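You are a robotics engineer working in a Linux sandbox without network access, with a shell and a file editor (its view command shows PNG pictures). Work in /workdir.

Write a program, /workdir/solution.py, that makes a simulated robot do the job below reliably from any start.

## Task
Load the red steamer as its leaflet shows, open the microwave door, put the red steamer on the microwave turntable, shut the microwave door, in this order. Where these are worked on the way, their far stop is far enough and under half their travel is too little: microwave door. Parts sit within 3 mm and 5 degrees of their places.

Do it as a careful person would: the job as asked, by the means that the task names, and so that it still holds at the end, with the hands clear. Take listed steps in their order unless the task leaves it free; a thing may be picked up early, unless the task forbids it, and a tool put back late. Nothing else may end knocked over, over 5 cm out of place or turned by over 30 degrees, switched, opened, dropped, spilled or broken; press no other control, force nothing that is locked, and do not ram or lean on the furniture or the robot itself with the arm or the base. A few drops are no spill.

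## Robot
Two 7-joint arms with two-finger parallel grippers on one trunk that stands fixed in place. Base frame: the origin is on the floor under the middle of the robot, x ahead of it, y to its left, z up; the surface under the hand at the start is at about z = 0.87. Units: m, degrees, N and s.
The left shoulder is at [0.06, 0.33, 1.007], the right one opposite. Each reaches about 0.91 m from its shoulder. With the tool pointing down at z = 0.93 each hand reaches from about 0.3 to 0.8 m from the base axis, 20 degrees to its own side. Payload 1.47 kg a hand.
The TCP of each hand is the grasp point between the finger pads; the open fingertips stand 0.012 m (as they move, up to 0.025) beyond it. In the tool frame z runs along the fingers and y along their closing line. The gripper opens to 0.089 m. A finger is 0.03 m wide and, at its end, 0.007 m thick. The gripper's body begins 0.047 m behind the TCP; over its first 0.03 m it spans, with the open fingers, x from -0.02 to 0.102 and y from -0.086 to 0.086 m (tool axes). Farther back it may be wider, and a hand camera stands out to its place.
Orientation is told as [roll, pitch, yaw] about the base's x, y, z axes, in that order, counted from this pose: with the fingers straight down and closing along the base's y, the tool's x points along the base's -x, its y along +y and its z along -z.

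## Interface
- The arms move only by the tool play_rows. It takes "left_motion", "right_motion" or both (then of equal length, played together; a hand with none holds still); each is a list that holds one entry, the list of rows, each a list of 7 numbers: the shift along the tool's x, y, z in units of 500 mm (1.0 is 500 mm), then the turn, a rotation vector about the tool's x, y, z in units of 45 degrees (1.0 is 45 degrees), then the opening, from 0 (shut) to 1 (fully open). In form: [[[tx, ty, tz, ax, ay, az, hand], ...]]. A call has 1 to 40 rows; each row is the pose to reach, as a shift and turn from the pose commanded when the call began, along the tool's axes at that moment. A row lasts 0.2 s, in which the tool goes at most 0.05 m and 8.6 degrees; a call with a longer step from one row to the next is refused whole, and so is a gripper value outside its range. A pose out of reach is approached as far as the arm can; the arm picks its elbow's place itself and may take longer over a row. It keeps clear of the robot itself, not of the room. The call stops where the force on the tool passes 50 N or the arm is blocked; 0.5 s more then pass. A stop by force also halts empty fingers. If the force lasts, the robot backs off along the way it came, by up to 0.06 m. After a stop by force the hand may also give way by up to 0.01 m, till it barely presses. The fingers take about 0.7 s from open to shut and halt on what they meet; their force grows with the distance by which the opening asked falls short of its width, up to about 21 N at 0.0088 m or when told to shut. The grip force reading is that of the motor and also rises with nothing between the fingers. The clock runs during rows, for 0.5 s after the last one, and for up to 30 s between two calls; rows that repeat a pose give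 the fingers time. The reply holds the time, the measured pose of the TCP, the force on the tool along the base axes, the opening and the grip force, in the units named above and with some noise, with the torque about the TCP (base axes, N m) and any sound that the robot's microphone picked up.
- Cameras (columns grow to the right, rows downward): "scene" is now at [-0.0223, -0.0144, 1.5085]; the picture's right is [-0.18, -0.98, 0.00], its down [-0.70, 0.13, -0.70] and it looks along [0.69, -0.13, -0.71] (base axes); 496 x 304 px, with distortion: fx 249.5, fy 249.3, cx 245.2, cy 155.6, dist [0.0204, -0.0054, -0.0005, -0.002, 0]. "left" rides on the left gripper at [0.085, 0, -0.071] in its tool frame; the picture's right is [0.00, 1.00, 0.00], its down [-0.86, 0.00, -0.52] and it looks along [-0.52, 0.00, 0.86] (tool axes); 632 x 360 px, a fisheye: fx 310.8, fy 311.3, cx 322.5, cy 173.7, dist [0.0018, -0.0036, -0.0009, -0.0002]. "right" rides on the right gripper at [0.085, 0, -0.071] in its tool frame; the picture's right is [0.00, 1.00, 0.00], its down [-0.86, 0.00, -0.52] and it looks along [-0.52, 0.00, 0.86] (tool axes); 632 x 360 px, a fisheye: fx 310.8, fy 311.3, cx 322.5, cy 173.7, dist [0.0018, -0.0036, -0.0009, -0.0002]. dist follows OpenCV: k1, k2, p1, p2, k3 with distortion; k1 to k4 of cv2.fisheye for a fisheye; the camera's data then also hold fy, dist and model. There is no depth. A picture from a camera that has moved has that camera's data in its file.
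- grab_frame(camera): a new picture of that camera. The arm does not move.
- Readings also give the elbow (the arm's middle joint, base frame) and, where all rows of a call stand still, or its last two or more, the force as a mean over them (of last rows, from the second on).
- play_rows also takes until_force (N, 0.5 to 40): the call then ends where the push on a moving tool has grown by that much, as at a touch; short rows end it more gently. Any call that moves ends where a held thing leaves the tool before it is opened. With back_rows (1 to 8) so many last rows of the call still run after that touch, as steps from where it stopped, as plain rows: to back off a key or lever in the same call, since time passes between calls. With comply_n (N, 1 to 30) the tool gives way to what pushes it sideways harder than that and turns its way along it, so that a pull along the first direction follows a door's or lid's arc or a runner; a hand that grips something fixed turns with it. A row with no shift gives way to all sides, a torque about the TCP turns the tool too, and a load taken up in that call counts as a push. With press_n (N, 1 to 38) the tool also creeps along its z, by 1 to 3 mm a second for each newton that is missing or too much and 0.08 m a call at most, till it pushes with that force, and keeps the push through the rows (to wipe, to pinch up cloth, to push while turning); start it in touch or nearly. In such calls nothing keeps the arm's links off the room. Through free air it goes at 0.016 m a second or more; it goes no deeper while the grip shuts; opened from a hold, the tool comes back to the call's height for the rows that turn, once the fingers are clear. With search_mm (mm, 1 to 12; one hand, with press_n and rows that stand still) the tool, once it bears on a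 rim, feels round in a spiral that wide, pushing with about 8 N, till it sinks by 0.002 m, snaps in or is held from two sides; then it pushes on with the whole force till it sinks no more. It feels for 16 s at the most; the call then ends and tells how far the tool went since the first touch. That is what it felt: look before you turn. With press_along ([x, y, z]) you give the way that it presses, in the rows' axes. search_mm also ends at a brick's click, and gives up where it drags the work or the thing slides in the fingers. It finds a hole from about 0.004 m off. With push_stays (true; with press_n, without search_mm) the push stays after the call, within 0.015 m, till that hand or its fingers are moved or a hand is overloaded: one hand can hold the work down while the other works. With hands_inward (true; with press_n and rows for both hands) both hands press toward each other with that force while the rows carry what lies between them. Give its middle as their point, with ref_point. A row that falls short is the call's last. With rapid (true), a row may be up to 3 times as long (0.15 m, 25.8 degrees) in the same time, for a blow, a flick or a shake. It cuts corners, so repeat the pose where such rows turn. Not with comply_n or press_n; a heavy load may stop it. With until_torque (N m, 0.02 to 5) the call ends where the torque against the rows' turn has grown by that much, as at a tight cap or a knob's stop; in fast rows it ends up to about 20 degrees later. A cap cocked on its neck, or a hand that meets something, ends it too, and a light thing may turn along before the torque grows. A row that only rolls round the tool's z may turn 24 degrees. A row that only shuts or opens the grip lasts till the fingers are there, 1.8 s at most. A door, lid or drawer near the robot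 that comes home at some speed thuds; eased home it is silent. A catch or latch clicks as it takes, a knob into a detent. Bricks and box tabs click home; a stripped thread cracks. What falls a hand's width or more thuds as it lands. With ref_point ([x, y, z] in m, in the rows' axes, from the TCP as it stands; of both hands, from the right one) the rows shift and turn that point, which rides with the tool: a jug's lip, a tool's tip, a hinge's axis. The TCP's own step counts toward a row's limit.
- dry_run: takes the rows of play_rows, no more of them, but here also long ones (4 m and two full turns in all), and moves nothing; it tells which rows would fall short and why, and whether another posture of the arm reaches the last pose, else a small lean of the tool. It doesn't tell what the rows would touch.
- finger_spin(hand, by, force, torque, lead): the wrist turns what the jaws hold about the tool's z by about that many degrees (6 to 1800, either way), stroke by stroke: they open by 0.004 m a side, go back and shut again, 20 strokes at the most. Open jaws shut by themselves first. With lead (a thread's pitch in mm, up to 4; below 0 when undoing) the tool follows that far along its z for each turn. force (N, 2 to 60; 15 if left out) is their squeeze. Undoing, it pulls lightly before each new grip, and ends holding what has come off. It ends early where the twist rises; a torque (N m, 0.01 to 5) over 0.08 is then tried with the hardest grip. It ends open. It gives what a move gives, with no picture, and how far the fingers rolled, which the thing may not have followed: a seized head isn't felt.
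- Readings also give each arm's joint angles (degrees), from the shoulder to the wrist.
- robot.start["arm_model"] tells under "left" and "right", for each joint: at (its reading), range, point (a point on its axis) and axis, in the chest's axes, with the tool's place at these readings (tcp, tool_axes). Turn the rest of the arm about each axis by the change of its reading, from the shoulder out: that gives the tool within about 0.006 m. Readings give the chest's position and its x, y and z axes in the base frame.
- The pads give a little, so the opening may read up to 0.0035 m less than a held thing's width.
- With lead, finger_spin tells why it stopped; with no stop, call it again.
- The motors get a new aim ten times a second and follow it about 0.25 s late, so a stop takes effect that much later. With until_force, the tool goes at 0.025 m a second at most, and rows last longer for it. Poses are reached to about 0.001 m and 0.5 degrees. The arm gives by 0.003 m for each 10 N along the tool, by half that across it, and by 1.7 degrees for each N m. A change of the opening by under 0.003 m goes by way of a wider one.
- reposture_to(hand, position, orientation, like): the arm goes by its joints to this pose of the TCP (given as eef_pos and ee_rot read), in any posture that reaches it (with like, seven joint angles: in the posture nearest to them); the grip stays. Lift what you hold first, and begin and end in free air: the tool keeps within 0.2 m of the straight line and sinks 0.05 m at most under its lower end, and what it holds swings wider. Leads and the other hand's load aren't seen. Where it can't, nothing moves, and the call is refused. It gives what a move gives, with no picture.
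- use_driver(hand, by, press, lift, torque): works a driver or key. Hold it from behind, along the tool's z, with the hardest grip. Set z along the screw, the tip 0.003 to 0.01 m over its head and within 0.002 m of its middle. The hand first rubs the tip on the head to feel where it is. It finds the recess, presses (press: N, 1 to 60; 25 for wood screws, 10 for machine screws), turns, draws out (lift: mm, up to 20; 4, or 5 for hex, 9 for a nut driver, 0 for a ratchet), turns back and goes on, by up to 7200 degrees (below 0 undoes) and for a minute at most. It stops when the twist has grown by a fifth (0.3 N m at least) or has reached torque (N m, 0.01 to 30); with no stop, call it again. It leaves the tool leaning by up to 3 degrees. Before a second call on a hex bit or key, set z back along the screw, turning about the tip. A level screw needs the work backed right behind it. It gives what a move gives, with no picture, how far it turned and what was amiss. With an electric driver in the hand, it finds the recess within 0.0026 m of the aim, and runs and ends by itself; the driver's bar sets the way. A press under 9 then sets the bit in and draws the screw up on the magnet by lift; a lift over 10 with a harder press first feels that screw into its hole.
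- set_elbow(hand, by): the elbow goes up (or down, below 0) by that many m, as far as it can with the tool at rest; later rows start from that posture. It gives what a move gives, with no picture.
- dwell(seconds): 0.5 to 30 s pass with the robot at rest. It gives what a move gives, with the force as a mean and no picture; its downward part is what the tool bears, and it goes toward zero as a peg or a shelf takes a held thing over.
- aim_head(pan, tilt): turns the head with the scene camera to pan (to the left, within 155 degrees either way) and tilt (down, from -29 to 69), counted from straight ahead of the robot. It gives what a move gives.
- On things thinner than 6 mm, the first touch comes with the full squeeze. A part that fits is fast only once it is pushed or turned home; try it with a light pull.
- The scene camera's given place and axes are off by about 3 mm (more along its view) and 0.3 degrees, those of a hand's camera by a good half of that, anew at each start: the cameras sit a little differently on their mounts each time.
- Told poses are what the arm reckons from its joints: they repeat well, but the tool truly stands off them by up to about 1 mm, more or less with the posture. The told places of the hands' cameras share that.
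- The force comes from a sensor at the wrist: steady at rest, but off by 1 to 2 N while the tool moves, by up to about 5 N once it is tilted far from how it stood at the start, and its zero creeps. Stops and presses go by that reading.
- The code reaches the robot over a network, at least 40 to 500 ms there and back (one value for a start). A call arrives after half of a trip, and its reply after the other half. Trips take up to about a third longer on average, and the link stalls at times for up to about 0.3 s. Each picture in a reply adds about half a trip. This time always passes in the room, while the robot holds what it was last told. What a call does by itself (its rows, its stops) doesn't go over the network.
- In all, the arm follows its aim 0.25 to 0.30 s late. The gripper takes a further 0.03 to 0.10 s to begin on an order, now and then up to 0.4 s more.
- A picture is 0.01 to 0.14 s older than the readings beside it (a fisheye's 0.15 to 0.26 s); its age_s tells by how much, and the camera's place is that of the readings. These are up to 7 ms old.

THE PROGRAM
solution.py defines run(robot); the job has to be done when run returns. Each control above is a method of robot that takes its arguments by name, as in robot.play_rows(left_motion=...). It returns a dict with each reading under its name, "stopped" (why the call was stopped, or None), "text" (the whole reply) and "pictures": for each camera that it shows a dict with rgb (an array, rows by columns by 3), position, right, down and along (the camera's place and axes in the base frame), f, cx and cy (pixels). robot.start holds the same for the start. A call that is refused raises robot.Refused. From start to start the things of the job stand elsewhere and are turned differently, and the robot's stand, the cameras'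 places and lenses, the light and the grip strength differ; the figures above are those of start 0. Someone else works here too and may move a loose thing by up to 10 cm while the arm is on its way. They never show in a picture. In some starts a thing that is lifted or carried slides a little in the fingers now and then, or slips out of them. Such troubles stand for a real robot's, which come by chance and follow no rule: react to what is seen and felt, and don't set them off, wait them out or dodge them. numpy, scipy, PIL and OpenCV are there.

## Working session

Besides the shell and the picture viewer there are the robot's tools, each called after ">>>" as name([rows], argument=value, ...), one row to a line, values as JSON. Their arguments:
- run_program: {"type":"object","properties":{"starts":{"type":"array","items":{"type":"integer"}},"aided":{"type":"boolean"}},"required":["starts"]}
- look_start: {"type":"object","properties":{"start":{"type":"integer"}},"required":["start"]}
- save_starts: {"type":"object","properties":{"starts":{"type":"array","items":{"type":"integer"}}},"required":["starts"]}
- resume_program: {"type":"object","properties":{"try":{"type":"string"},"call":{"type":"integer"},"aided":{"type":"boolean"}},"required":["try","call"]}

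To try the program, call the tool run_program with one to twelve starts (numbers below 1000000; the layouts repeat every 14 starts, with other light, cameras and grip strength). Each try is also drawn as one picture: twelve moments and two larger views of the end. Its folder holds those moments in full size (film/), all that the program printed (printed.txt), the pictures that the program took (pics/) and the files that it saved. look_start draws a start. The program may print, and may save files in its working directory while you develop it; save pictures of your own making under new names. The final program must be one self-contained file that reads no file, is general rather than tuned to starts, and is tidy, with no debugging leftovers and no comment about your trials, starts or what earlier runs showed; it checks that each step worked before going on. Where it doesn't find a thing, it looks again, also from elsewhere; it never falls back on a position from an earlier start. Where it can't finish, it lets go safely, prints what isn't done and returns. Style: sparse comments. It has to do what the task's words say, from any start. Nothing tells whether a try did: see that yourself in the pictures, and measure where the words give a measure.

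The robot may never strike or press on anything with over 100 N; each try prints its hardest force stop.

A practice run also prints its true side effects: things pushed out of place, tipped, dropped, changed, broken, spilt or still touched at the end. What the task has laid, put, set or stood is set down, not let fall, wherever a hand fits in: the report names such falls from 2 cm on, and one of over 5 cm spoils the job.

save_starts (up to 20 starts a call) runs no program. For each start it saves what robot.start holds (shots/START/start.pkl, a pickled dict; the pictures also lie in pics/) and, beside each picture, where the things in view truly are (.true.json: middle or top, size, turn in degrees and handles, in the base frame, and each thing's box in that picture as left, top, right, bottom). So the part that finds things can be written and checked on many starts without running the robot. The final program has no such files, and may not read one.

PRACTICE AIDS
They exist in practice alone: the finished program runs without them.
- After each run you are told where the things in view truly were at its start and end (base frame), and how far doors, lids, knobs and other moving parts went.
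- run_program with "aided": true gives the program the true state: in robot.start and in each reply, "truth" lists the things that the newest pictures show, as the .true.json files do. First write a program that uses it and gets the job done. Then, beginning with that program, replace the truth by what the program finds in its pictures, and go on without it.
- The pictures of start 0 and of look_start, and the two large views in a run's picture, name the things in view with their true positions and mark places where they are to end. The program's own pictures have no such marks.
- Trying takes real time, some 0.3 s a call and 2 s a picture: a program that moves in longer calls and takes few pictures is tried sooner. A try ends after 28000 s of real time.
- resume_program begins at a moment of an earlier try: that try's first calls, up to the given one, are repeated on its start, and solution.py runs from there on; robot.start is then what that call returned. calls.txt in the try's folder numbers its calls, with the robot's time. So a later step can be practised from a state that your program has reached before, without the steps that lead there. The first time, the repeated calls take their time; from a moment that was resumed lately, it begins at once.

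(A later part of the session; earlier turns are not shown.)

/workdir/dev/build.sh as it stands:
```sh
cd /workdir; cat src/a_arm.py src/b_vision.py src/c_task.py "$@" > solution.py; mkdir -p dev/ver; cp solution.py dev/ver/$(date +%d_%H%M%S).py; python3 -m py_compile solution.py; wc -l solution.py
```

```bash
cd /workdir && sed -n 1,430p src/c_task.py
```

```text
# ---------------------------------------------------------------- handling

class Thing:
    def __init__(self, kind, pose):
        self.kind, self.pose = kind, pose

    @property
    def middle(self):
        return self.pose[0] + self.pose[1][:, 2] * self.kind.height / 2

    @property
    def yaw(self):
        return heading(self.pose[1][:, 0])

    @property
    def upright(self):
        return self.pose[1][2, 2] > 0.8

    @property
    def radius(self):
        return self.kind.width / 2 if self.kind.solids else HALF

    def overlaps(self, other):
        return norm((self.middle - other.middle)[:2]) < 0.8 * (self.radius + other.radius)

    def blocks(self):
        p, top = self.middle, self.middle[2] + self.kind.height / 2
        if self.kind.solids:
            return [post(p, self.radius, 0, top) if self.upright else post(p, 1.4 * self.radius, 0, p[2] + self.radius)]
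        if self.kind is LID:
            return [block(p, (HALF, HALF), 0, top + 0.002, self.yaw), post(p, LID.width / 2, 0, top + 0.02)]
        walls = [block(p + WALL * unit(a), (HALF - WALL, HALF), 0, top, a) for a in self.yaw + np.arange(4) * 90]
        return walls + [block(p - 0.092 * unit(self.yaw), (0.022, 0.016), top - 0.024, top, self.yaw)] * (self.kind is BASE)

    def balls(self):
        if self.kind.solids:
            return np.array([(0, 0, self.kind.height / 2, 1.1 * self.radius)])
        spots = list(itertools.product((-0.053, -0.018, 0.018, 0.053), repeat=2)) + [(-0.095, 0)] * (self.kind is BASE)
        return np.array([(x, y, 0.018, 0.022) for x, y in spots])


def twins(kind, pose):
    """The poses in which a thing looks the same."""
    same = [(pose[0], pose[1] @ turn(a * UP)) for a in range(0, 360, 15 if kind.solids else 360 if kind is BASE else 90)]
    return same + [compose(twin, (kind.height * UP, DOWN)) for twin in same if kind is CORN]


def holds(kind, upright):
    """Ways to hold a thing: a cost, and the tool's pose in the thing's frame."""
    def hold(tips, yaw, lean, depth=0.0):
        return backed((tips, down(yaw, lean, yaw)), tip_length(kind.width) - depth)

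    if not upright and kind is DUMPLING:
        slants = (0.02, 60), (0.014, 90), (0.011, 115), (0.011, 150)
        return [(0, hold(height * UP, 0, side * lean, 0.0085)) for height, lean in slants for side in (1, -1)]
    if not upright:
        return [(0, hold(0.02 * UP, 0, lean, depth)) for lean, depth in ((60, 0.0035), (90, 0.008), (-90, 0.008))]
    by_wall, in_corner = hold((kind.tips + 0.003) * UP, 0, -16), hold(np.array([0.011, 0, kind.tips]), 0, 0)
    ways = [(0.025, by_wall), (0.03, in_corner)] if kind.solids else []
    for lean in (0, 12, 24, 36):
        if kind is PLUG or (kind is DUMPLING and lean):
            sites = [(lean / 3000 * unit(0), 0)]
        elif kind.solids:
            sites = [(offset * unit(0), 0) for offset in (-0.004, 0.004)]
        elif kind is LID:
            sites = [(0 * UP, yaw) for yaw in (0, 30, 60)]
        else:
            sites = [(WALL * unit(wall), wall + side) for wall in ((0, 90, -90) if kind is BASE else (0,)) for side in (90, -90)]
        ways += [(lean * 4e-4, hold(site + (kind.tips + 0.013 * np.sin(np.radians(lean))) * UP, yaw, lean)) for site, yaw in sites]
    return ways


def nest(layer):
    return layer.pose[0] + (layer.kind.height - NEST) * UP, turn(layer.yaw * UP)


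def seats(basket):
    return [(basket.pose[0] + SEAT * unit(a) + FLOOR * UP, turn(a * UP)) for a in basket.yaw + 45 + np.arange(4) * 90]


def with_handle(pose, views):
    """The pose of a red square turned to suit its handle; None where it has none."""
    patch = np.array([[(x, y + k, 0.026) for x in (-0.106, -0.098, -0.09) for k in (-0.007, 0.007)] for y in (-0.04, 0, 0.04)])
    for _, R in twins(LID, pose):
        rgb = np.concatenate([view.sample(pose[0] + patch @ R.T) for view in views], 1)
        one_side, middle, other_side = colour_mask(BASE, rgb).sum(1) / (np.isfinite(rgb[..., 0]).sum(1) + 0.5)
        if middle - min(one_side, other_side) > 0.5:
            return pose[0], R
    return None


def spot(kinds, views, centre, half, z, least):
    """Where the views show things of these kinds standing at about the height z: (score, thing)."""
    hits = []
    for kind in kinds:
        for score, pose in (spot_rounds if kind.solids else spot_squares)(kind, views, centre, half, z):
            pose = with_handle(pose, views) if kind is BASE else pose
            if pose and score > least:
                hits.append((score + 0.2 * (kind is BASE), Thing(kind, pose)))
    return hits


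def surest(hits):
    """The best of the hits that can all be true together."""
    found = []
    for _, thing in sorted(hits, key=lambda hit: -hit[0]):
        if thing.kind is PLUG and any(other.kind is CORN and thing.overlaps(other) for _, other in hits):
            continue  # the pale core of a cob
        if not any(thing.overlaps(other) or (other.kind is thing.kind and not thing.kind.solids) for other in found):
            found.append(thing)
    return found


def pleated(view, foot):
    """Whether a dumpling shows the twelve pleats of its top."""
    rings = np.array([foot + r * unit(np.arange(0, 360, 4.0)) + z * UP for r, z in ((0.009, 0.027), (0.011, 0.026), (0.013, 0.024))])
    ripples = np.abs(np.fft.rfft(np.log(view.sample(rings).mean(-1) + 10).mean(0)))
    return not norm(ripples[10:15]) < max(0.45, 0.62 * norm(ripples[5:10]))


def fit_round(kind, pose, view, reaches=(0.003, 0.002)):
    swing = 0, 0, 0 if Thing(kind, pose).upright else 10
    return fit(edge_model(kind), pose, [view], (0.003, 0.003, 0), swing, reaches, swell=0.0002)


def resting(dumpling, view):
    """The best fit of a dumpling at the tilts at which it can rest. Being the best of many, a lying one has to fit better."""
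    tilts = [turn(tilt * unit(az)) for tilt in (95, 122, 152) for az in range(0, 360, 30)]
    poses = [backed((dumpling.middle + 0.001 * UP, R), DUMPLING.height / 2) for R in tilts]
    lying, share = max((fit_round(DUMPLING, pose, view, (0.005, 0.003, 0.002)) for pose in poses), key=lambda found: found[1])
    feet = dumpling.pose[0], at(Thing(DUMPLING, lying).middle, dumpling.pose[0][2])
    standing = max((fit_round(DUMPLING, (foot, np.eye(3)), view) for foot in feet), key=lambda found: found[1])
    return standing if pleated(view, standing[0][0]) and standing[1] > share ** 3 - 0.1 else (lying, share ** 3)


def refine(thing, view):
    """Fits a thing closely; gives the share of its outline that agrees."""
    if thing.kind.solids:
        thing.pose, share = fit_round(thing.kind, thing.pose, view)
        if thing.kind is DUMPLING and share > 0.45 and not (share > 0.9 and pleated(view, thing.pose[0])):
            thing.pose, share = resting(thing, view)
    else:
        model = edge_model(thing.kind)
        pose = fit(model, thing.pose, [view], (0.005, 0.005, 0.002), (0, 0, 3), (0.005, 0.003))[0]
        thing.pose, share = fit(model, pose, [view], 0.003, 1.5, (0.003, 0.002))
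    return share


def perforated(view, centre):
    """Whether the steam holes of a basket's floor show at a place."""
    grey = cv2.GaussianBlur(np.log(Plan([view], centre, 0.013, centre[2], 0.0005).rgb.mean(-1) + 10), (0, 0), 1.2)
    lines = np.ones((11, 1)), np.ones((1, 11)), np.eye(8), np.eye(8)[::-1]
    dots = np.min([ndimage.black_tophat(grey, footprint=line) for line in lines], 0)
    return np.percentile(dots[8:-8, 8:-8], 95) > 0.05


def locate(kinds, view, centre, half, z, guesses=()):
    """The things that one close picture shows, fitted."""
    least, credit = (1.25, 0.45) if kinds[0].solids else (1.05, 0.35)
    hits = spot(kinds, [view], centre, half, z, 0.25) + [(credit, Thing(t.kind, t.pose)) for t in guesses]
    shares = [refine(thing, view) for _, thing in hits]
    return surest([(score + 2 * share, thing) for (score, thing), share in zip(hits, shares) if share > 0.7 and score + share > least])


# ---------------------------------------------------------------- the job

# Keep-out zones in the microwave's frame (x, y, z ranges): counter, side counter, tall cabinet,
# microwave, wall cupboard, its handles, and the strips of counter with other things on them.
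ZONES = np.array([(-0.19, 0.6, -1.5, 0.55, 0, COUNTER), (-0.435, -0.1, -1.5, -0.204, 0, COUNTER), (-0.195, 0.6, 0.49, 1.2, 0, 2),
                  (-0.008, 0.4, -0.103, 0.416, 0, 1.185), (-0.025, 0.6, -0.4, 0.55, 1.395, 2.2), (-0.075, 0, -0.045, 0.075, 1.41, 2.2),
                  (0.225, 0.6, -0.5, 0, 0, 0.93), (0.255, 0.6, -0.5, 0, 0, 1.15),
                  (-0.115, -0.022, -0.6, -0.44, 0, 0.97), (-0.105, 0.6, -1.5, -0.58, 0, 0.97), (-0.03, 0.2, -0.6, -0.47, 0, 0.895),
                  (0.15, 0.6, -1.5, -0.48, 0, 1.15), (-0.1, 0.6, -1.5, -0.9, 0, 1.15)])
SURVEY = [(-0.1, -0.12), (0.05, -0.22), (0.05, -0.42), (-0.11, -0.42), (-0.11, -0.26), (-0.27, -0.33), (-0.27, -0.58), (-0.27, -0.82)]
SIGHT = np.array([-0.517, 0.0, 0.856])
HOOK = np.array([0.0, -0.048, 0.0125])
FLAT_HOLD = np.array([-0.097, 0.0, 0.017]), level(0, 0, 90)
SIDE_HOLD = backed((np.array([-0.097, 0.0, 0.024]), level(0, 15)), tip_length(0.031))
BORE = 0.016
# The steamer's way from the turntable's rim to its middle: distance, tilt, heading.
DESCENT = [(0.0606, 6.6, 15), (0.028, 6, 20), (0, 1.5, 24), (0, -0.4, 24)]
ROUNDS = (CORN, DUMPLING, PLUG)


class Job:
    def __init__(self, robot):
        self.robot = robot
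        self.left, self.right = Arm(robot, "left", self.room), Arm(robot, "right", self.room)
        self.left.other, self.right.other = self.right, self.left
        self.offsets = {camera: np.zeros(6) for camera in ("scene", "left", "right")}
        self.oven = self.site = self.held = self.grasp = None
        self.door, self.jolted, self.retrying = 0.0, False, False
        self.loose, self.stack, self.homes = [], [], {}

    def point(self, x, y, z):
        return self.oven[0] + self.oven[1] @ (x, y, z)

    @property
    def top(self):
        return [t for t in self.stack if not t.kind.solids][-1]

    def door_frame(self, angle):
        R = turn(-angle * UP)
        return compose(self.oven, (HINGE - R @ HINGE, R))

    def room(self, without=()):
        yaw = heading(self.oven[1][:, 0])
        blocks = [block(self.point((x0 + x1) / 2, (y0 + y1) / 2, 0), ((x1 - x0) / 2, (y1 - y0) / 2), z0, z1, yaw)
                  for x0, x1, y0, y1, z0, z1 in ZONES]
        p, R = self.door_frame(self.door)
        blocks.append(block(p + R @ (0.02, 0.205, 0), (0.02, 0.205), 0.9, DOOR_TOP, yaw - self.door))
        return blocks + [b for t in self.loose + self.stack if t not in (self.held, *without) for b in t.blocks()]

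    # ------------------------------------------------------------ looking

    def view(self, camera, picture=None):
        picture = picture or self.robot.grab_frame(camera=camera)["pictures"][camera]
        hidden = [group for arm in (self.left, self.right) if camera in (arm.side, "scene") for group in arm.covers(camera)]
        return View(picture, self.offsets[camera], hidden)

    def look(self, point, distance=0.2, around=0, leans=(31, 18, 45, 60)):
        """A picture of a point from the right hand; `around` turns the camera from the far side of the hand."""
        arm = self.right
        yaws = heading(point - arm.chain.shoulder) + around + np.array([0, -25, 25, -50, 50, -80, 80])
        for extra, lean, yaw in itertools.product((0, 0.06), leans, yaws):
            R = down(yaw, lean, yaw)
            pose = point - R @ (EYE + (distance + extra) * SIGHT), R
            if hand_gaps([pose], SPAN, self.room())[0] > 0.012 and arm.plan([pose]) and arm.reach(pose):
                if arm.opening < SPAN:
                    arm.grip(SPAN)
                return self.view("right")
        raise Trouble(f"no view of {np.round(point, 2)}")

    def park(self, arm):
        side = np.sign(arm.chain.shoulder[1])
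        arm.travel((np.array([0.26, 0.32, 1.39]), down(-30)) if side > 0 else (np.array([0.33, -0.6, 1.2]), down(-40)))

    def find_microwave(self):
        views = [self.view(camera, picture) for camera, picture in self.robot.start["pictures"].items()]
        for pan in (10, 35, -15, None):
            score, pose = spot_microwave(views)
            if score > 0.2:
                self.oven, share = fit(face_model(FACE), pose, views, (0.02, 0.02, 0), (0, 0, 1), (0.02, 0.012, 0.008), tolerance=0.004)
                if share > 0.45:
                    return
            if pan is not None:
                self.robot.aim_head(pan=pan, tilt=35)
                self.left.move(self.left.p + (0, 0.04, 0.01), down(-10, 45, -10))
                views = [self.view("scene"), self.view("left")]
        raise Trouble("the microwave is not seen")

    def measure_microwave(self):
        for distance in (0.24, 0.28, 0.21):
            views = [self.look(self.point(0, y, z), distance, around, (85, 70))
                     for y, z, around in ((0.22, 1.03, -25), (0.01, 1.08, -45), (0.01, 0.99, -10))]
            pose, share = fit(face_model(FACE), self.oven, views, (0.01, 0.01, 0), (0, 0, 2), (0.012, 0.006, 0.003, 0.002))
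            if share > 0.45:
                self.oven = pose
                return
        raise Trouble("the microwave's face is not seen clearly")

    def measure_edge(self):
        """Finds the stack's site, where the handle stands out over the side counter's edge and fingers fit above and below it."""
        model = face_model(np.array([(x, 0, 0, 0, 1, 0, 1, 0, 0, 0.1, 0.1, 0.1) for x in np.arange(-0.09, 0.09, 0.003)]))
        guess = self.point(-0.3, ZONES[1, 3], COUNTER), self.oven[1]
        for around in (0, -60, 60):
            view = self.look(guess[0] - 0.03 * guess[1][:, 1], 0.24, around)
            edge, share = fit(model, guess, [view], (0, 0.05, 0), (0, 0, 3), (0.035, 0.012, 0.004), tolerance=0.0015)
            if share > 0.7:
                self.site = compose(edge, (np.array([-0.015, -0.063, 0.0]), turn(-90 * UP)))
                return
        raise Trouble("the counter's edge is not seen")

    def calibrate(self):
        """Finds how the right camera sits on its mount, from views all round the base."""
        for _ in range(3):
            base = self.find(BASE)[0]
            views = [self.look(base.middle, distance, around) for distance, around in ((0.2, -110), (0.26, -55), (0.2, 0), (0.26, 55), (0.2, 110))]
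            model, saved = edge_model(BASE), self.offsets["right"].copy()
            pose = at(base.pose[0], COUNTER), turn(base.yaw * UP)
            pose = fit(model, pose, views, (0.005, 0.005, 0), (0, 0, 3), (0.008, 0.004, 0.004), calibrate=True)[0]
            if min(fit(model, pose, [view], 0, 0, (0.003,), tolerance=0.002)[1] for view in views) > 0.7:
                return
            self.offsets["right"][:] = saved
        raise Trouble("the views of the base don't agree")

    def is_loose(self, thing):
        """Whether a thing stands on the working part of the counter, apart from the stack."""
        zones, under, above = self.room()[:len(ZONES)], *(np.array([[*thing.middle[:2], z, 0]]) for z in (0.5, COUNTER + 0.04))
        return clearance(under, zones[:2]) < 0 < clearance(above, zones[2:]) and not any(map(thing.overlaps, self.stack[:1]))

    def survey(self, around=0):
        views = [self.look(self.point(x, y, COUNTER), 0.31, around) for x, y in SURVEY]
        kinds = [kind for kind in (BASE, GREEN, WHITE, LID) if all(layer.kind is not kind for layer in self.stack)]
        squares = surest(spot(kinds, views, self.point(-0.2, -0.6, 0), (0.3, 0.55), COUNTER + 0.002, 0.28))
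        rounds = surest(spot(ROUNDS, views, self.point(-0.09, -0.27, 0), (0.35, 0.35), COUNTER + 0.002, 0.34))
        self.loose = [t for t in squares + rounds if self.is_loose(t) and not any(t is not s and t.overlaps(s) for s in squares)]

    def examine(self, thing, around):
        """Looks closely where a thing was; gives the thing as it is now, with the picture."""
        kind, centre = thing.kind, thing.middle
        view = self.look(centre + kind.height / 2 * UP, 0.17 if kind.solids else 0.21, around)
        self.loose.remove(thing)
        kinds, half, guesses = (ROUNDS, 0.14, []) if kind.solids else ([kind], 0.2, [thing])
        seen = [t for t in locate(kinds, view, centre, half, COUNTER + 0.002, guesses) if self.is_loose(t)]
        self.loose = seen + [t for t in self.loose if not any(t.overlaps(s) and t.radius < 2 * s.radius for s in seen)]
        return next((t for t in seen if t.kind is kind and norm(t.middle - centre) < 0.03), None), view

    def find(self, kind):
        for around in (0, -50, 50):
            for _ in range(8):
                known = [t for t in self.loose if t.kind is kind]
                if not known:
                    break
                thing, view = self.examine(known[0], around)
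                if thing:
                    return thing, view
            self.survey(around)
        raise Trouble(f"no {kind.name} is found")

    def recheck(self):
        """Looks at the stack's top layer, wherever the stack is now; gives the picture."""
        layer = self.top
        for distance, around in ((0.2, 70 * self.retrying), (0.3, 0), (0.2, -60), (0.2, 60)):
            view = self.look(layer.pose[0] + layer.kind.height * UP, distance, around)
            for seen in locate([layer.kind], view, layer.pose[0], 0.22, layer.pose[0][2], [layer]):
                shift = at(seen.pose[0] - layer.pose[0], 0)
                R = turn(wrap(seen.yaw - layer.yaw, 360 if layer.kind is BASE else 90) * UP)
                motion = compose((layer.pose[0] + shift, R @ layer.pose[1]), inverse(layer.pose))
                for thing in self.stack:
                    thing.pose = compose(motion, thing.pose)
                if norm(shift) < 0.02 and distance < 0.25:
                    return view
        raise Trouble(f"the {layer.kind.name} is not seen on the stack")

    # ------------------------------------------------------------ picking and placing

    def choose(self, thing, places, as_it_lies=False):
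        """The hold that suits both the thing's place and one of the new places, with the tool's poses there."""
        arm, kind, blocks = self.right, thing.kind, self.room([thing])
        if as_it_lies:
            thing = Thing(kind, (thing.middle - kind.height / 2 * UP, np.eye(3)))
        blocks[:2] = [b - 0.008 * np.eye(8)[2] for b in blocks[:2]]

        def ranked(poses, hold, spare, enough):
            tools = [compose(twin, hold) for pose in poses for twin in twins(kind, pose)]
            tools = [(p, R) for p, R in tools if abs(R[2, 1]) < 0.12 and R[2, 2] < -0.4]
            gaps = np.min([hand_gaps([backed(tool, by) for tool in tools], kind.width + spare, blocks) for by in (0, 0.03, 0.06)], 0) if tools else []
            twists = [abs(wrap(heading(R[:, 1]) + 90 - heading(p - arm.chain.shoulder))) for p, R in tools]
            return sorted(((min(gap, enough) - 1e-5 * twist, tool) for gap, twist, tool in zip(gaps, twists, tools) if gap > 0.001),
                          key=lambda option: -option[0])

        def reachable(options):
            for merit, tool in options[:16]:
                for ease, _ in arm.plan([backed(tool, 0.06), tool, raised(tool, 0.075)]):
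                    return merit + 0.3 * min(ease - 0.08, 0), tool
            return -1, None

        best = -0.5, None
        for cost, hold in holds(kind, thing.upright):
            grasps, releases = ranked([thing.pose], hold, 0.014, 0.008), ranked(places, hold, 0.006, 0.008)
            if grasps and releases and grasps[0][0] + releases[0][0] - cost > best[0]:
                (first, grasp), (second, release) = reachable(grasps), reachable(releases)
                if first + second - cost > best[0]:
                    best = first + second - cost, (grasp, release)
        return best[1]

    def pick(self, thing, view, grasp):
        """Takes a thing after a last look; tells whether it is in the hand."""
        arm, kind, model = self.right, thing.kind, edge_model(thing.kind)
        arm.grip(kind.width + 0.014)
        arm.travel(backed(grasp, 0.06), grasp, raised(grasp, 0.075))
        arm.settle(*backed(grasp, 0.06))
        near, hold = self.view("right"), compose(inverse(thing.pose), grasp)
        pose = fit(model, thing.pose, [view, near], 0.003, 0, (0.003, 0.002), swell=0.0002)[0]
        share = fit(model, pose, [near], 0, 0, (0.002,), contrast=1.5 if TINT[kind] else 4.5)[1]
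        if share < (0.42 if kind.solids else 0.55) or norm((pose[0] - thing.pose[0])[:2]) > 0.003:
            return False
        thing.pose, grasp = pose, compose(pose, hold)
        arm.touch(grasp[0], 4, 0.004)
        if norm(arm.p - grasp[0]) < 0.003 and arm.settle(*grasp):
            for narrower in (0, 0.0032, 0.0064) if kind is DUMPLING and not thing.upright else (0,):
                arm.grip(kind.squeeze - narrower)
                if self.holding(kind) and arm.squeeze > 0.3:
                    self.held, self.grasp, arm.load = thing, grasp, moved(thing.balls(), *inverse(hold))
                    return True
        arm.grip(kind.width + 0.014)
        arm.move(*backed(grasp, 0.06), step=0.012)
        return False

    def holding(self, kind):
        """What the opening tells. It can't tell of a dumpling, which the next look into the basket accounts for."""
        return kind is DUMPLING or max(0.001, kind.width - 0.004) < self.right.width < kind.width + 0.004

    def lower(self, release):
        """Brings the held thing down till it stands, which is early if it has slid in the fingers; tells whether it does."""
        arm, p, soft = self.right, release[0], self.held.kind is DUMPLING
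        arm.settle(at(p, arm.p[2]), release[1])
        force, beyond = (3.5, 0.002) if soft else (6, 0.006)
        met = arm.touch(p + 0.014 * UP, force, 0.004) or arm.touch(p - beyond * UP, force)
        return (met or soft) and arm.p[2] < p[2] + 0.022 and self.holding(self.held.kind)

    def insert(self, release):
        """Feels for the hollow that takes the held thing. A high touch all round means that it has slid in the fingers."""
        arm, (p, R) = self.right, release
        deep = p[2] + 0.0025
        for nudge in [0 * UP, *(0.002 * unit(np.array([0, 120, 240, 60, 180, 300])))]:
            arm.sounds = ""
            if not self.lower((p + nudge, R)):
                return False
            if "snap" in arm.sounds or arm.p[2] < deep:
                return True
            if not nudge.any():
                deep = max(deep, arm.p[2] - 0.002)
            arm.move(arm.p + 0.007 * UP)
        return self.lower(release) and (self.held.kind is not PLUG or arm.p[2] < p[2] + 0.009)

    def still_there(self, layer, lookout):
        if norm(self.right.p - lookout[0]) > 0.01:
            self.right.move(*lookout, step=0.02)
        return fit(edge_model(layer.kind), layer.pose, [self.view("right")], 0.001, 0, (0.003, 0.002))[1] > 0.5

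    def low_ways(self, goal):
        """Ways to a pose that keep low and over the counter, so that what slips out stays within reach."""
        arm, beside = self.right, self.top.middle + self.site[1] @ (0.03, 0.125, 0)
        if (norm((arm.p - self.top.middle)[:2]) < HALF) == (norm((goal[0] - self.top.middle)[:2]) < HALF):
            return [[goal], [(goal[0], arm.R), goal]]
        return [[(at(beside, arm.p[2]), R), (at(beside, goal[0][2]), goal[1]), goal] for R in (goal[1], arm.R)]
```

```bash
cd /workdir && sed -n 431,849p src/c_task.py
```

```text
    def put(self, release, support=None):
        """Sets the held thing down, after a look past it to see that the layer which is to bear it is still there."""
        arm, kind = self.right, self.held.kind
        above = raised(release, 0.075)
        asides = [0.1 * self.site[1][:, 0], -0.06 * at(above[1][:, 0], 0)] if support and not kind.solids else [0]
        lookouts = [(above[0] + aside, above[1]) for aside in asides]
        onward = above, release, backed(release, 0.06)
        arm.move(*raised(arm.pose, 0.07), step=0.012)
        there = kind is DUMPLING and self.stack and any(arm.glide(way, onward) for way in self.low_ways(above))
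        if self.holding(kind) and not there:
            arm.travel(*lookouts, *onward)
        if not self.holding(kind) or (support and not any(self.still_there(support, lookout) for lookout in lookouts)):
            return False
        if not (arm.move(*above, step=0.02) and arm.move(*raised(release, 0.06 if kind in (CORN, DUMPLING) else 0.035))):
            return False
        return self.insert(release) if support and kind in (CORN, PLUG) else self.lower(release)

    def put_back(self):
        if self.holding(self.held.kind):
            self.put(self.grasp)
        self.let_go()

    def let_go(self):
        arm = self.right
        arm.grip(self.held.kind.width + 0.006)
        arm.move(*backed(arm.pose, 0.06), step=0.008)
        self.held, arm.load = None, EMPTY

    def transfer(self, thing, view, places, support=None):
        """Moves a thing to one of the places; tells whether it was set down there."""
        choice = self.choose(thing, places)
        direct = choice is not None
        for tilt in (0, 30, 95, 152) if thing.kind is DUMPLING else (0, 90) if thing.kind.solids else (0,):
            choice = choice or self.choose(thing, self.spare_places(thing, tilt))
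        choice = choice or self.choose(thing, self.spare_places(thing, 0), as_it_lies=thing.kind is DUMPLING)
        if not choice:
            raise Trouble(f"the hand can't get at the {thing.kind.name}")
        grasp, release = choice
        if not self.pick(thing, view, grasp):
            return False
        if not self.put(release, support if direct else None):
            self.put_back()
            return False
        thing.pose = compose(release, compose(inverse(self.grasp), thing.pose))
        self.let_go()
        return direct

    def spare_places(self, thing, tilt):
        """Poses on the free counter before the microwave from which a thing is easy to take. From a small tilt it rocks upright."""
        kind, blocks = thing.kind, self.room([thing])[2:]
        spots = [self.point(-0.11, y, COUNTER) for y in (-0.08, -0.04, 0, 0.04)]
        p = max(spots, key=lambda p: min(clearance(np.array([[*p, 0]]), blocks), 0.1))
        if not tilt:
            return [(p, np.eye(3))]
        rise = -min(np.concatenate(kind.solids) @ unit(tilt + 90)[:2])
        hinges = range(0, 360, 30) if tilt < 90 else (-90, -60) if kind is DUMPLING else (0, 180)
        turns = [turn(tilt * unit(az)) for az in hinges]
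        return [(at(p - R[:, 2] * kind.height / 2, COUNTER + rise), R) for R in turns]

    # ------------------------------------------------------------ loading

    def clear_site(self, gap):
        """Moves aside small things that stand too close to the stack's site."""
        for _ in range(6):
            close = [t for t in self.loose if t.kind.solids and np.abs((t.middle - self.site[0]) @ self.site[1]).max() < HALF + t.radius + gap]
            if not close:
                return
            thing, view = self.examine(close[0], 0)
            if thing:
                self.transfer(thing, view, [])

    def on_site(self, base, tolerance):
        return norm((base.pose[0] - self.site[0])[:2]) < tolerance and norm(base.pose[1][:2, 0] - self.site[1][:2, 0]) * HALF < tolerance

    def place_base(self):
        self.clear_site(0.01)
        for _ in range(7):
            base, view = self.find(BASE)
            if self.on_site(base, 0.004):
                base.pose = at(base.pose[0], COUNTER), turn(base.yaw * UP)
                self.loose.remove(base)
                self.stack.append(base)
                return
            self.transfer(base, view, [self.site])
        raise Trouble("the base doesn't stay at the counter's edge")

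    def sits(self, thing, place):
        """Looks whether a square part lies level and low on the stack; gives that and the last picture."""
        for around in (0, -60, 60):
            view = self.look(thing.pose[0] + thing.kind.height * UP, 0.2, around)
            for seen in locate([thing.kind], view, thing.pose[0], 0.2, thing.pose[0][2], [thing]):
                p, R = thing.pose = seen.pose
                if abs(p[2] - place[0][2]) + HALF * norm(R[:2, 2]) < 0.003:
                    thing.pose = at(p, place[0][2]), turn(thing.yaw * UP)
                    return True, view
        return False, view

    def add_layer(self, kind):
        for _ in range(7):
            if self.top.kind is BASE and not self.on_site(self.top, 0.008):
                self.loose.append(self.stack.pop())
                self.place_base()
            self.clear_site(0.055)
            thing, view = self.find(kind)
            self.homes[kind], place = thing.pose, nest(self.top)
            if self.transfer(thing, view, [place], self.top):
                for next_place in (place, self.homes[kind]):
                    seated, view = self.sits(thing, place)
                    if seated:
                        self.loose.remove(thing)
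                        self.stack.append(thing)
                        return
                    self.transfer(thing, view, [next_place])
            self.recheck()
        raise Trouble(f"the {kind.name} doesn't sit on the stack")

    def fill(self, kind):
        basket = self.top
        for _ in range(14):
            view = self.recheck()
            free = seats(basket)
            inside = locate([kind], view, basket.pose[0], 0.085, free[0][0][2], [Thing(kind, seat) for seat in free])
            inside = [t for t in inside if np.abs((t.middle - basket.middle) @ basket.pose[1]).max() < 0.055]
            inside = [t for t in inside if kind is CORN or not perforated(view, t.middle)]
            self.stack[self.stack.index(basket) + 1:] = inside
            astray = []
            for thing in inside:
                others = [seat for seat in free if norm(seat[0] - thing.pose[0]) > 0.002 or not thing.upright]
                astray += [thing] * (len(others) == len(free))
                free = others
            if not free:
                return
            thing, view = (astray[0], view) if astray else self.find(kind)
            if astray:
                free = [min(free, key=lambda seat: norm(seat[0] - thing.middle))]
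            if self.transfer(thing, view, free, basket):
                self.loose = [t for t in self.loose if t is not thing]
            elif thing not in self.loose and self.is_loose(thing):
                self.loose.insert(0, thing)
        raise Trouble(f"the {kind.name} doesn't sit in the {basket.kind.name}")

    def add_plug(self):
        arm, lid = self.right, self.top
        for _ in range(8):
            for seen in locate([PLUG], self.recheck(), lid.pose[0], 0.04, lid.pose[0][2] + BORE):
                if seen.upright and norm((seen.middle - lid.middle)[:2]) < 0.003:
                    self.stack.append(seen)
                    if "snap" not in arm.sounds.rpartition("pop")[2]:
                        self.press_home(seen)
                    return
            thing, view = self.find(PLUG)
            if self.transfer(thing, view, [raised(lid.pose, BORE)], lid):
                self.loose.remove(thing)
        raise Trouble("the plug doesn't go into the lid")

    def press_home(self, plug):
        arm = self.right
        seated = plug.pose[0] + (PLUG.height + tip_length(0)) * UP, down(0)
        arm.grip(0)
        arm.travel(raised(seated, 0.03), seated)
        arm.sounds = ""
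        met = arm.touch(seated[0] - 0.01 * UP, 12)
        proud = arm.p[2] - seated[0][2]
        arm.move(*raised(seated, 0.05))
        if not met or (proud > 0.003 and "snap" not in arm.sounds):
            raise Trouble("the plug doesn't go home")

    def reload(self):
        """Opens the steamer again after a jolt, seats the food that has shifted, and closes it."""
        for _ in range(6):
            layer = self.top
            if layer.kind is GREEN:
                for _, step in self.filling():
                    step()
                self.jolted = False
                return
            if self.transfer(layer, self.recheck(), [self.homes[layer.kind]]):
                del self.stack[self.stack.index(layer):]
                self.loose.insert(0, layer)
        raise Trouble(f"the {self.top.kind.name} doesn't come off the stack")

    # ------------------------------------------------------------ the microwave

    def see_door(self, *cameras):
        """Measures the angle of a door that is less than half open; gives 90 where it isn't seen there."""
        views, angles = [self.view(camera) for camera in ("scene", *cameras)], np.arange(0, 45, 1.0)
        shares = [fit(face_model(DOOR), self.door_frame(a), views, 0, 0, (0.008,), tolerance=0.004)[1] for a in angles]
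        return angles[np.argmax(shares)] if max(shares) > 0.5 else 90

    def hook(self, dip, depth, angle=0.0, aside=0.0):
        """The open hand with one finger reaching slantwise into the door's grip pocket."""
        R = level(-36, dip)
        return compose(self.door_frame(angle), backed((POCKET + (0, aside, 0) - R @ HOOK, R), -depth))

    def unlatch(self):
        """Pulls the door ajar with whichever arm reaches its pocket best."""
        paths = {dip: [self.hook(dip, *stop) for stop in ((-0.08, 0), (0.021, 0), (0.021, 18), (-0.05, 18))] for dip in (0, 10, 20)}
        ways = [(merit - dip / 1000, arm, dip) for arm in (self.left, self.right) for dip in paths for merit, _ in arm.plan(paths[dip])]
        if not ways:
            raise Trouble("neither arm reaches the door")
        _, arm, dip = max(ways, key=lambda way: way[0])
        arm.travel((at(arm.p, 1.2), arm.R))
        for aside in (0, 0.002, -0.002, 0.004, -0.004):
            arm.grip(SPAN)
            arm.travel(*paths[dip])
            arm.settle(*self.hook(dip, -0.02, 0, aside))
            goal = self.hook(dip, 0.021, 0, aside)
            arm.touch(goal[0], 5, 0.002)
            depth = 0.021 + (arm.p - goal[0]) @ goal[1][:, 2]
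            if depth > 0.014:
                arm.play([self.hook(dip, depth, angle, aside - 0.002) for angle in np.linspace(0.5, 18, 36)])
            arm.move(*backed(arm.pose, 0.07), step=0.004)
            self.door = self.see_door(arm.side)
            if 12 < self.door < 45:
                return
            if 2 < self.door < 45:
                self.shut_door()
            self.door = 0.0
        raise Trouble("the door doesn't come open")

    def push_door(self, end, force=6):
        """Swings the door with a fingertip laid against its top edge, the last part gently."""
        arm, way, clear = self.left, np.sign(end - self.door), DOOR_TOP + 0.032
        start, lead = (self.door, 0.06) if way > 0 else (min(self.door + 3, 100), -0.04)

        def finger(angle, gap=0.0, z=DOOR_TOP - 0.023):
            lean, radius = (np.interp(angle, (20, 85), ends) for ends in ((45, 0), (0.28, 0.32)))
            tip = HINGE + radius * unit(-90 - angle) + (lead + way * gap) * unit(-angle) + z * UP
            return compose(self.oven, backed((tip, down(-0.8 * angle, lean, -0.8 * angle)), tip_length(0)))

        arm.grip(0)
        arm.travel(finger(start, 0.015, clear), *map(finger, np.linspace(start, end, 3)))
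        if arm.touch(finger(start, 0.015)[0], 5, 0.005):
            arm.move(*finger(start, 0.015, clear))
            raise Trouble("the finger doesn't get past the door's top edge")
        arm.move(*finger(start), step=0.004)
        if arm.play([finger(angle) for angle in np.linspace(start, end - 10 * way, 30)]):
            arm.play([finger(angle) for angle in np.linspace(end - 10 * way, end, 40)], until_force=force)
        tip = (arm.p + tip_length(0) * arm.R[:, 2] - self.point(*HINGE)) @ self.oven[1]
        self.door = np.clip(wrap(-90 - heading(tip)) + np.degrees(np.arcsin(lead / norm(tip[:2]))), 0, 100)
        arm.move(*finger(self.door, 0.02), step=0.01)
        arm.move(*finger(self.door, 0.02, clear))

    def open_door(self):
        self.park(self.right)
        self.robot.aim_head(pan=float(heading(self.point(0, 0.2, 0))), tilt=40)
        if self.door < 12:
            fit(face_model(FACE), self.oven, [self.view("scene")], 0, 0, (0.014, 0.008, 0.008), calibrate=True, tolerance=0.004)
            self.unlatch()
        self.park(self.right)
        if self.door < 45:
            self.push_door(55)
        self.push_door(103)
        self.park(self.left)
        if min(self.door, self.see_door()) < 85:
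            raise Trouble("the door isn't wide open")

    def shut_door(self):
        self.park(self.right)
        if self.door > 60:
            self.push_door(50)
        for force in (16, 22, 28):
            self.left.sounds = ""
            self.push_door(-6, force)
            self.park(self.left)
            self.door = self.see_door()
            if self.door <= (2 if "click" in self.left.sounds else 0):
                return
            if self.door > 45:
                break
        raise Trouble("the door isn't seen shut")

    def on_turntable(self, short, tilt, yaw):
        """The steamer's pose short of the turntable's middle, tilted about the far edge of its foot."""
        R = turn(yaw * UP) @ turn(tilt * unit(90))
        return compose(self.oven, (TURNTABLE + (HALF - short) * unit(yaw) - HALF * R[:, 0], R))

    def has_handle(self):
        """A steamer that sags forces the fingers apart."""
        return abs(self.right.width - 0.021) < 0.0018

    def leave_handle(self):
        """Sets the steamer down where it is and draws the fingers off its handle."""
        arm = self.right
        if arm.width > arm.opening + 0.01:
            arm.touch(arm.p - 0.026 * UP, 4)
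            arm.grip(0.024)
        arm.grip(0.032)
        arm.move(*backed(arm.pose, 0.055), step=0.005)

    def guide(self, grasp, *path):
        """Takes the handle by its sides and leads the steamer along without lifting it."""
        arm = self.right
        if arm.settle(*backed(grasp, 0.06)) and not arm.touch(grasp[0], 4, 0.004):
            arm.grip(0)
            if abs(arm.width - 0.031) < 0.004:
                legs = zip((grasp, *path), (*path, path[-1]))
                arm.play([pose for leg in legs for pose in between(*leg, 0.002, 0.4)], until_force=20)
            arm.grip(0.047)
        arm.move(*backed(arm.pose, 0.06), step=0.008)

    def slide_home(self):
        """Slides a stack that has been moved back to the counter's edge."""
        hold = backed((np.array([-0.099, 0.0, 0.012]), down(180, 25, 0)), tip_length(0.031))
        grasp, goal = compose(self.stack[0].pose, hold), compose(self.site, hold)
        self.clear_site(0.055)
        self.right.grip(0.047)
        self.right.travel(backed(grasp, 0.06), grasp, goal, backed(goal, 0.06))
        self.guide(grasp, goal)

    def take_handle(self, onward):
        """Takes the handle between the fingers from above and below; gives the tool's pose."""
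        arm = self.right
        for _ in range(5):
            self.recheck()
            if not self.on_site(self.stack[0], 0.012):
                self.slide_home()
                continue
            grasp = compose(self.stack[0].pose, FLAT_HOLD)
            ready = backed(grasp, 0.07)
            arm.grip(0.05)
            arm.travel(raised(ready, 0.12), ready, grasp, raised(grasp, 0.106), *onward)
            if arm.settle(*ready) and not arm.touch(grasp[0], 5, 0.004):
                arm.grip(0)
                if self.has_handle():
                    return grasp
            self.leave_handle()
            arm.move(*raised(ready, 0.12))
        raise Trouble("the steamer's handle doesn't come between the fingers")

    def carry_in(self):
        """Carries the steamer in as far as the hand goes, and tilts it as it will rest there, on the turntable's rim."""
        arm = self.right
        onward = [raised(compose(self.on_turntable(*stop), FLAT_HOLD), rise)
                  for stop, rise in (((0.263, -1, 15), 0.031), ((0.143, -1, 15), 0.031), (DESCENT[0], 0.009))]
        if self.jolted:
            self.reload()
        grasp = self.take_handle(onward)
        path = [raised(grasp, 0.02), raised(grasp, 0.106), *onward]
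        for k, step in enumerate((0.002, 0.01, 0.015, 0.01, 0.006)):
            if not (arm.move(*path[k], step=step, swing=3) and self.has_handle()):
                self.jolted = True
                for pose in reversed(path[:k]):
                    arm.move(*pose, step=0.006, swing=3)
                self.leave_handle()
                raise Trouble("the steamer doesn't get into the microwave")
        self.leave_handle()
        self.stack = []
        arm.move(*backed(arm.pose, 0.1), step=0.02)

    def centre_steamer(self):
        """Eases the steamer off the turntable's sloping rim to its middle."""
        arm, stops = self.right, [self.on_turntable(*stop) for stop in DESCENT]
        path = [compose(stop, SIDE_HOLD) for stop in stops]
        lookout = backed(path[0], 0.18)
        arm.grip(0.047)
        arm.travel(lookout, *path)
        for _ in range(4):
            view = self.view("right")
            fits = [fit(face_model(GREEN_BAND), stop, [view], (0.01, 0.01, 0), (0, 0, 5), (0.02, 0.01, 0.005), tolerance=0.003) for stop in stops]
            pose, share = max(fits, key=lambda found: found[1])
            short = norm((pose[0] - stops[-1][0])[:2])
            if share < 0.6:
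                break
            if short < 0.014:
                return
            grasp = path[0] if norm(pose[0] - stops[0][0]) < 0.008 else compose(pose, SIDE_HOLD)
            self.guide(grasp, *(tool for tool, stop in zip(path, DESCENT) if stop[0] < short - 0.01))
            arm.move(*lookout, step=0.02)
        raise Trouble("the steamer isn't seen in the middle of the turntable")

    def stand_back(self):
        """Sets down what is held and takes the hands away, as far as that can be done."""
        for action in [self.put_back] * bool(self.held) + [lambda: self.park(self.right), lambda: self.park(self.left)]:
            with contextlib.suppress(Trouble, self.robot.Refused):
                action()

    def prepare(self):
        self.find_microwave()
        self.park(self.left)
        self.survey()
        self.calibrate()
        self.measure_microwave()
        self.measure_edge()

    def attempt(self, step):
        """Does a step, a second time from a fresh posture if need be; gives what stopped it."""
        for retrying in (False, True):
            self.retrying = retrying
            try:
                step()
                return None
            except (Trouble, self.robot.Refused) as error:
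                trouble = error
                self.stand_back()
        return trouble

    def filling(self):
        return [("put the corn in", lambda: self.fill(CORN)), ("put the white basket on", lambda: self.add_layer(WHITE)),
                ("put the dumplings in", lambda: self.fill(DUMPLING)), ("put the lid on", lambda: self.add_layer(LID)),
                ("push the vent plug in", self.add_plug)]

    def steps(self):
        return [("find the things", self.prepare), ("set the base ready", self.place_base),
                ("put the green basket on", lambda: self.add_layer(GREEN)), *self.filling(),
                ("open the door", self.open_door), ("put the steamer in", self.carry_in),
                ("centre it on the turntable", self.centre_steamer), ("shut the door", self.shut_door)]


def run(robot):
    job = Job(robot)
    steps = job.steps()
    for k, (_, step) in enumerate(steps):
        trouble = job.attempt(step)
        if trouble:
            print(f"Stopped: {trouble}. Not done: {', '.join(name for name, _ in steps[k:])}.")
            return
    print("Done.")
```

```bash
cd /workdir && sh dev/build.sh && cp solution.py dev/final_059.py && rm -rf dev/src_059 && cp -r src dev/src_059 && tail -15 solution.py && python3 -m pyflakes solution.py 2>&1 | head; grep -n "truth\|open(" solution.py | head
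```

```text
1530 solution.py
        return [("find the things", self.prepare), ("set the base ready", self.place_base),
                ("put the green basket on", lambda: self.add_layer(GREEN)), *self.filling(),
                ("open the door", self.open_door), ("put the steamer in", self.carry_in),
                ("centre it on the turntable", self.centre_steamer), ("shut the door", self.shut_door)]


def run(robot):
    job = Job(robot)
    steps = job.steps()
    for k, (_, step) in enumerate(steps):
        trouble = job.attempt(step)
        if trouble:
            print(f"Stopped: {trouble}. Not done: {', '.join(name for name, _ in steps[k:])}.")
            return
    print("Done.")
python3.13: No module named pyflakes
```

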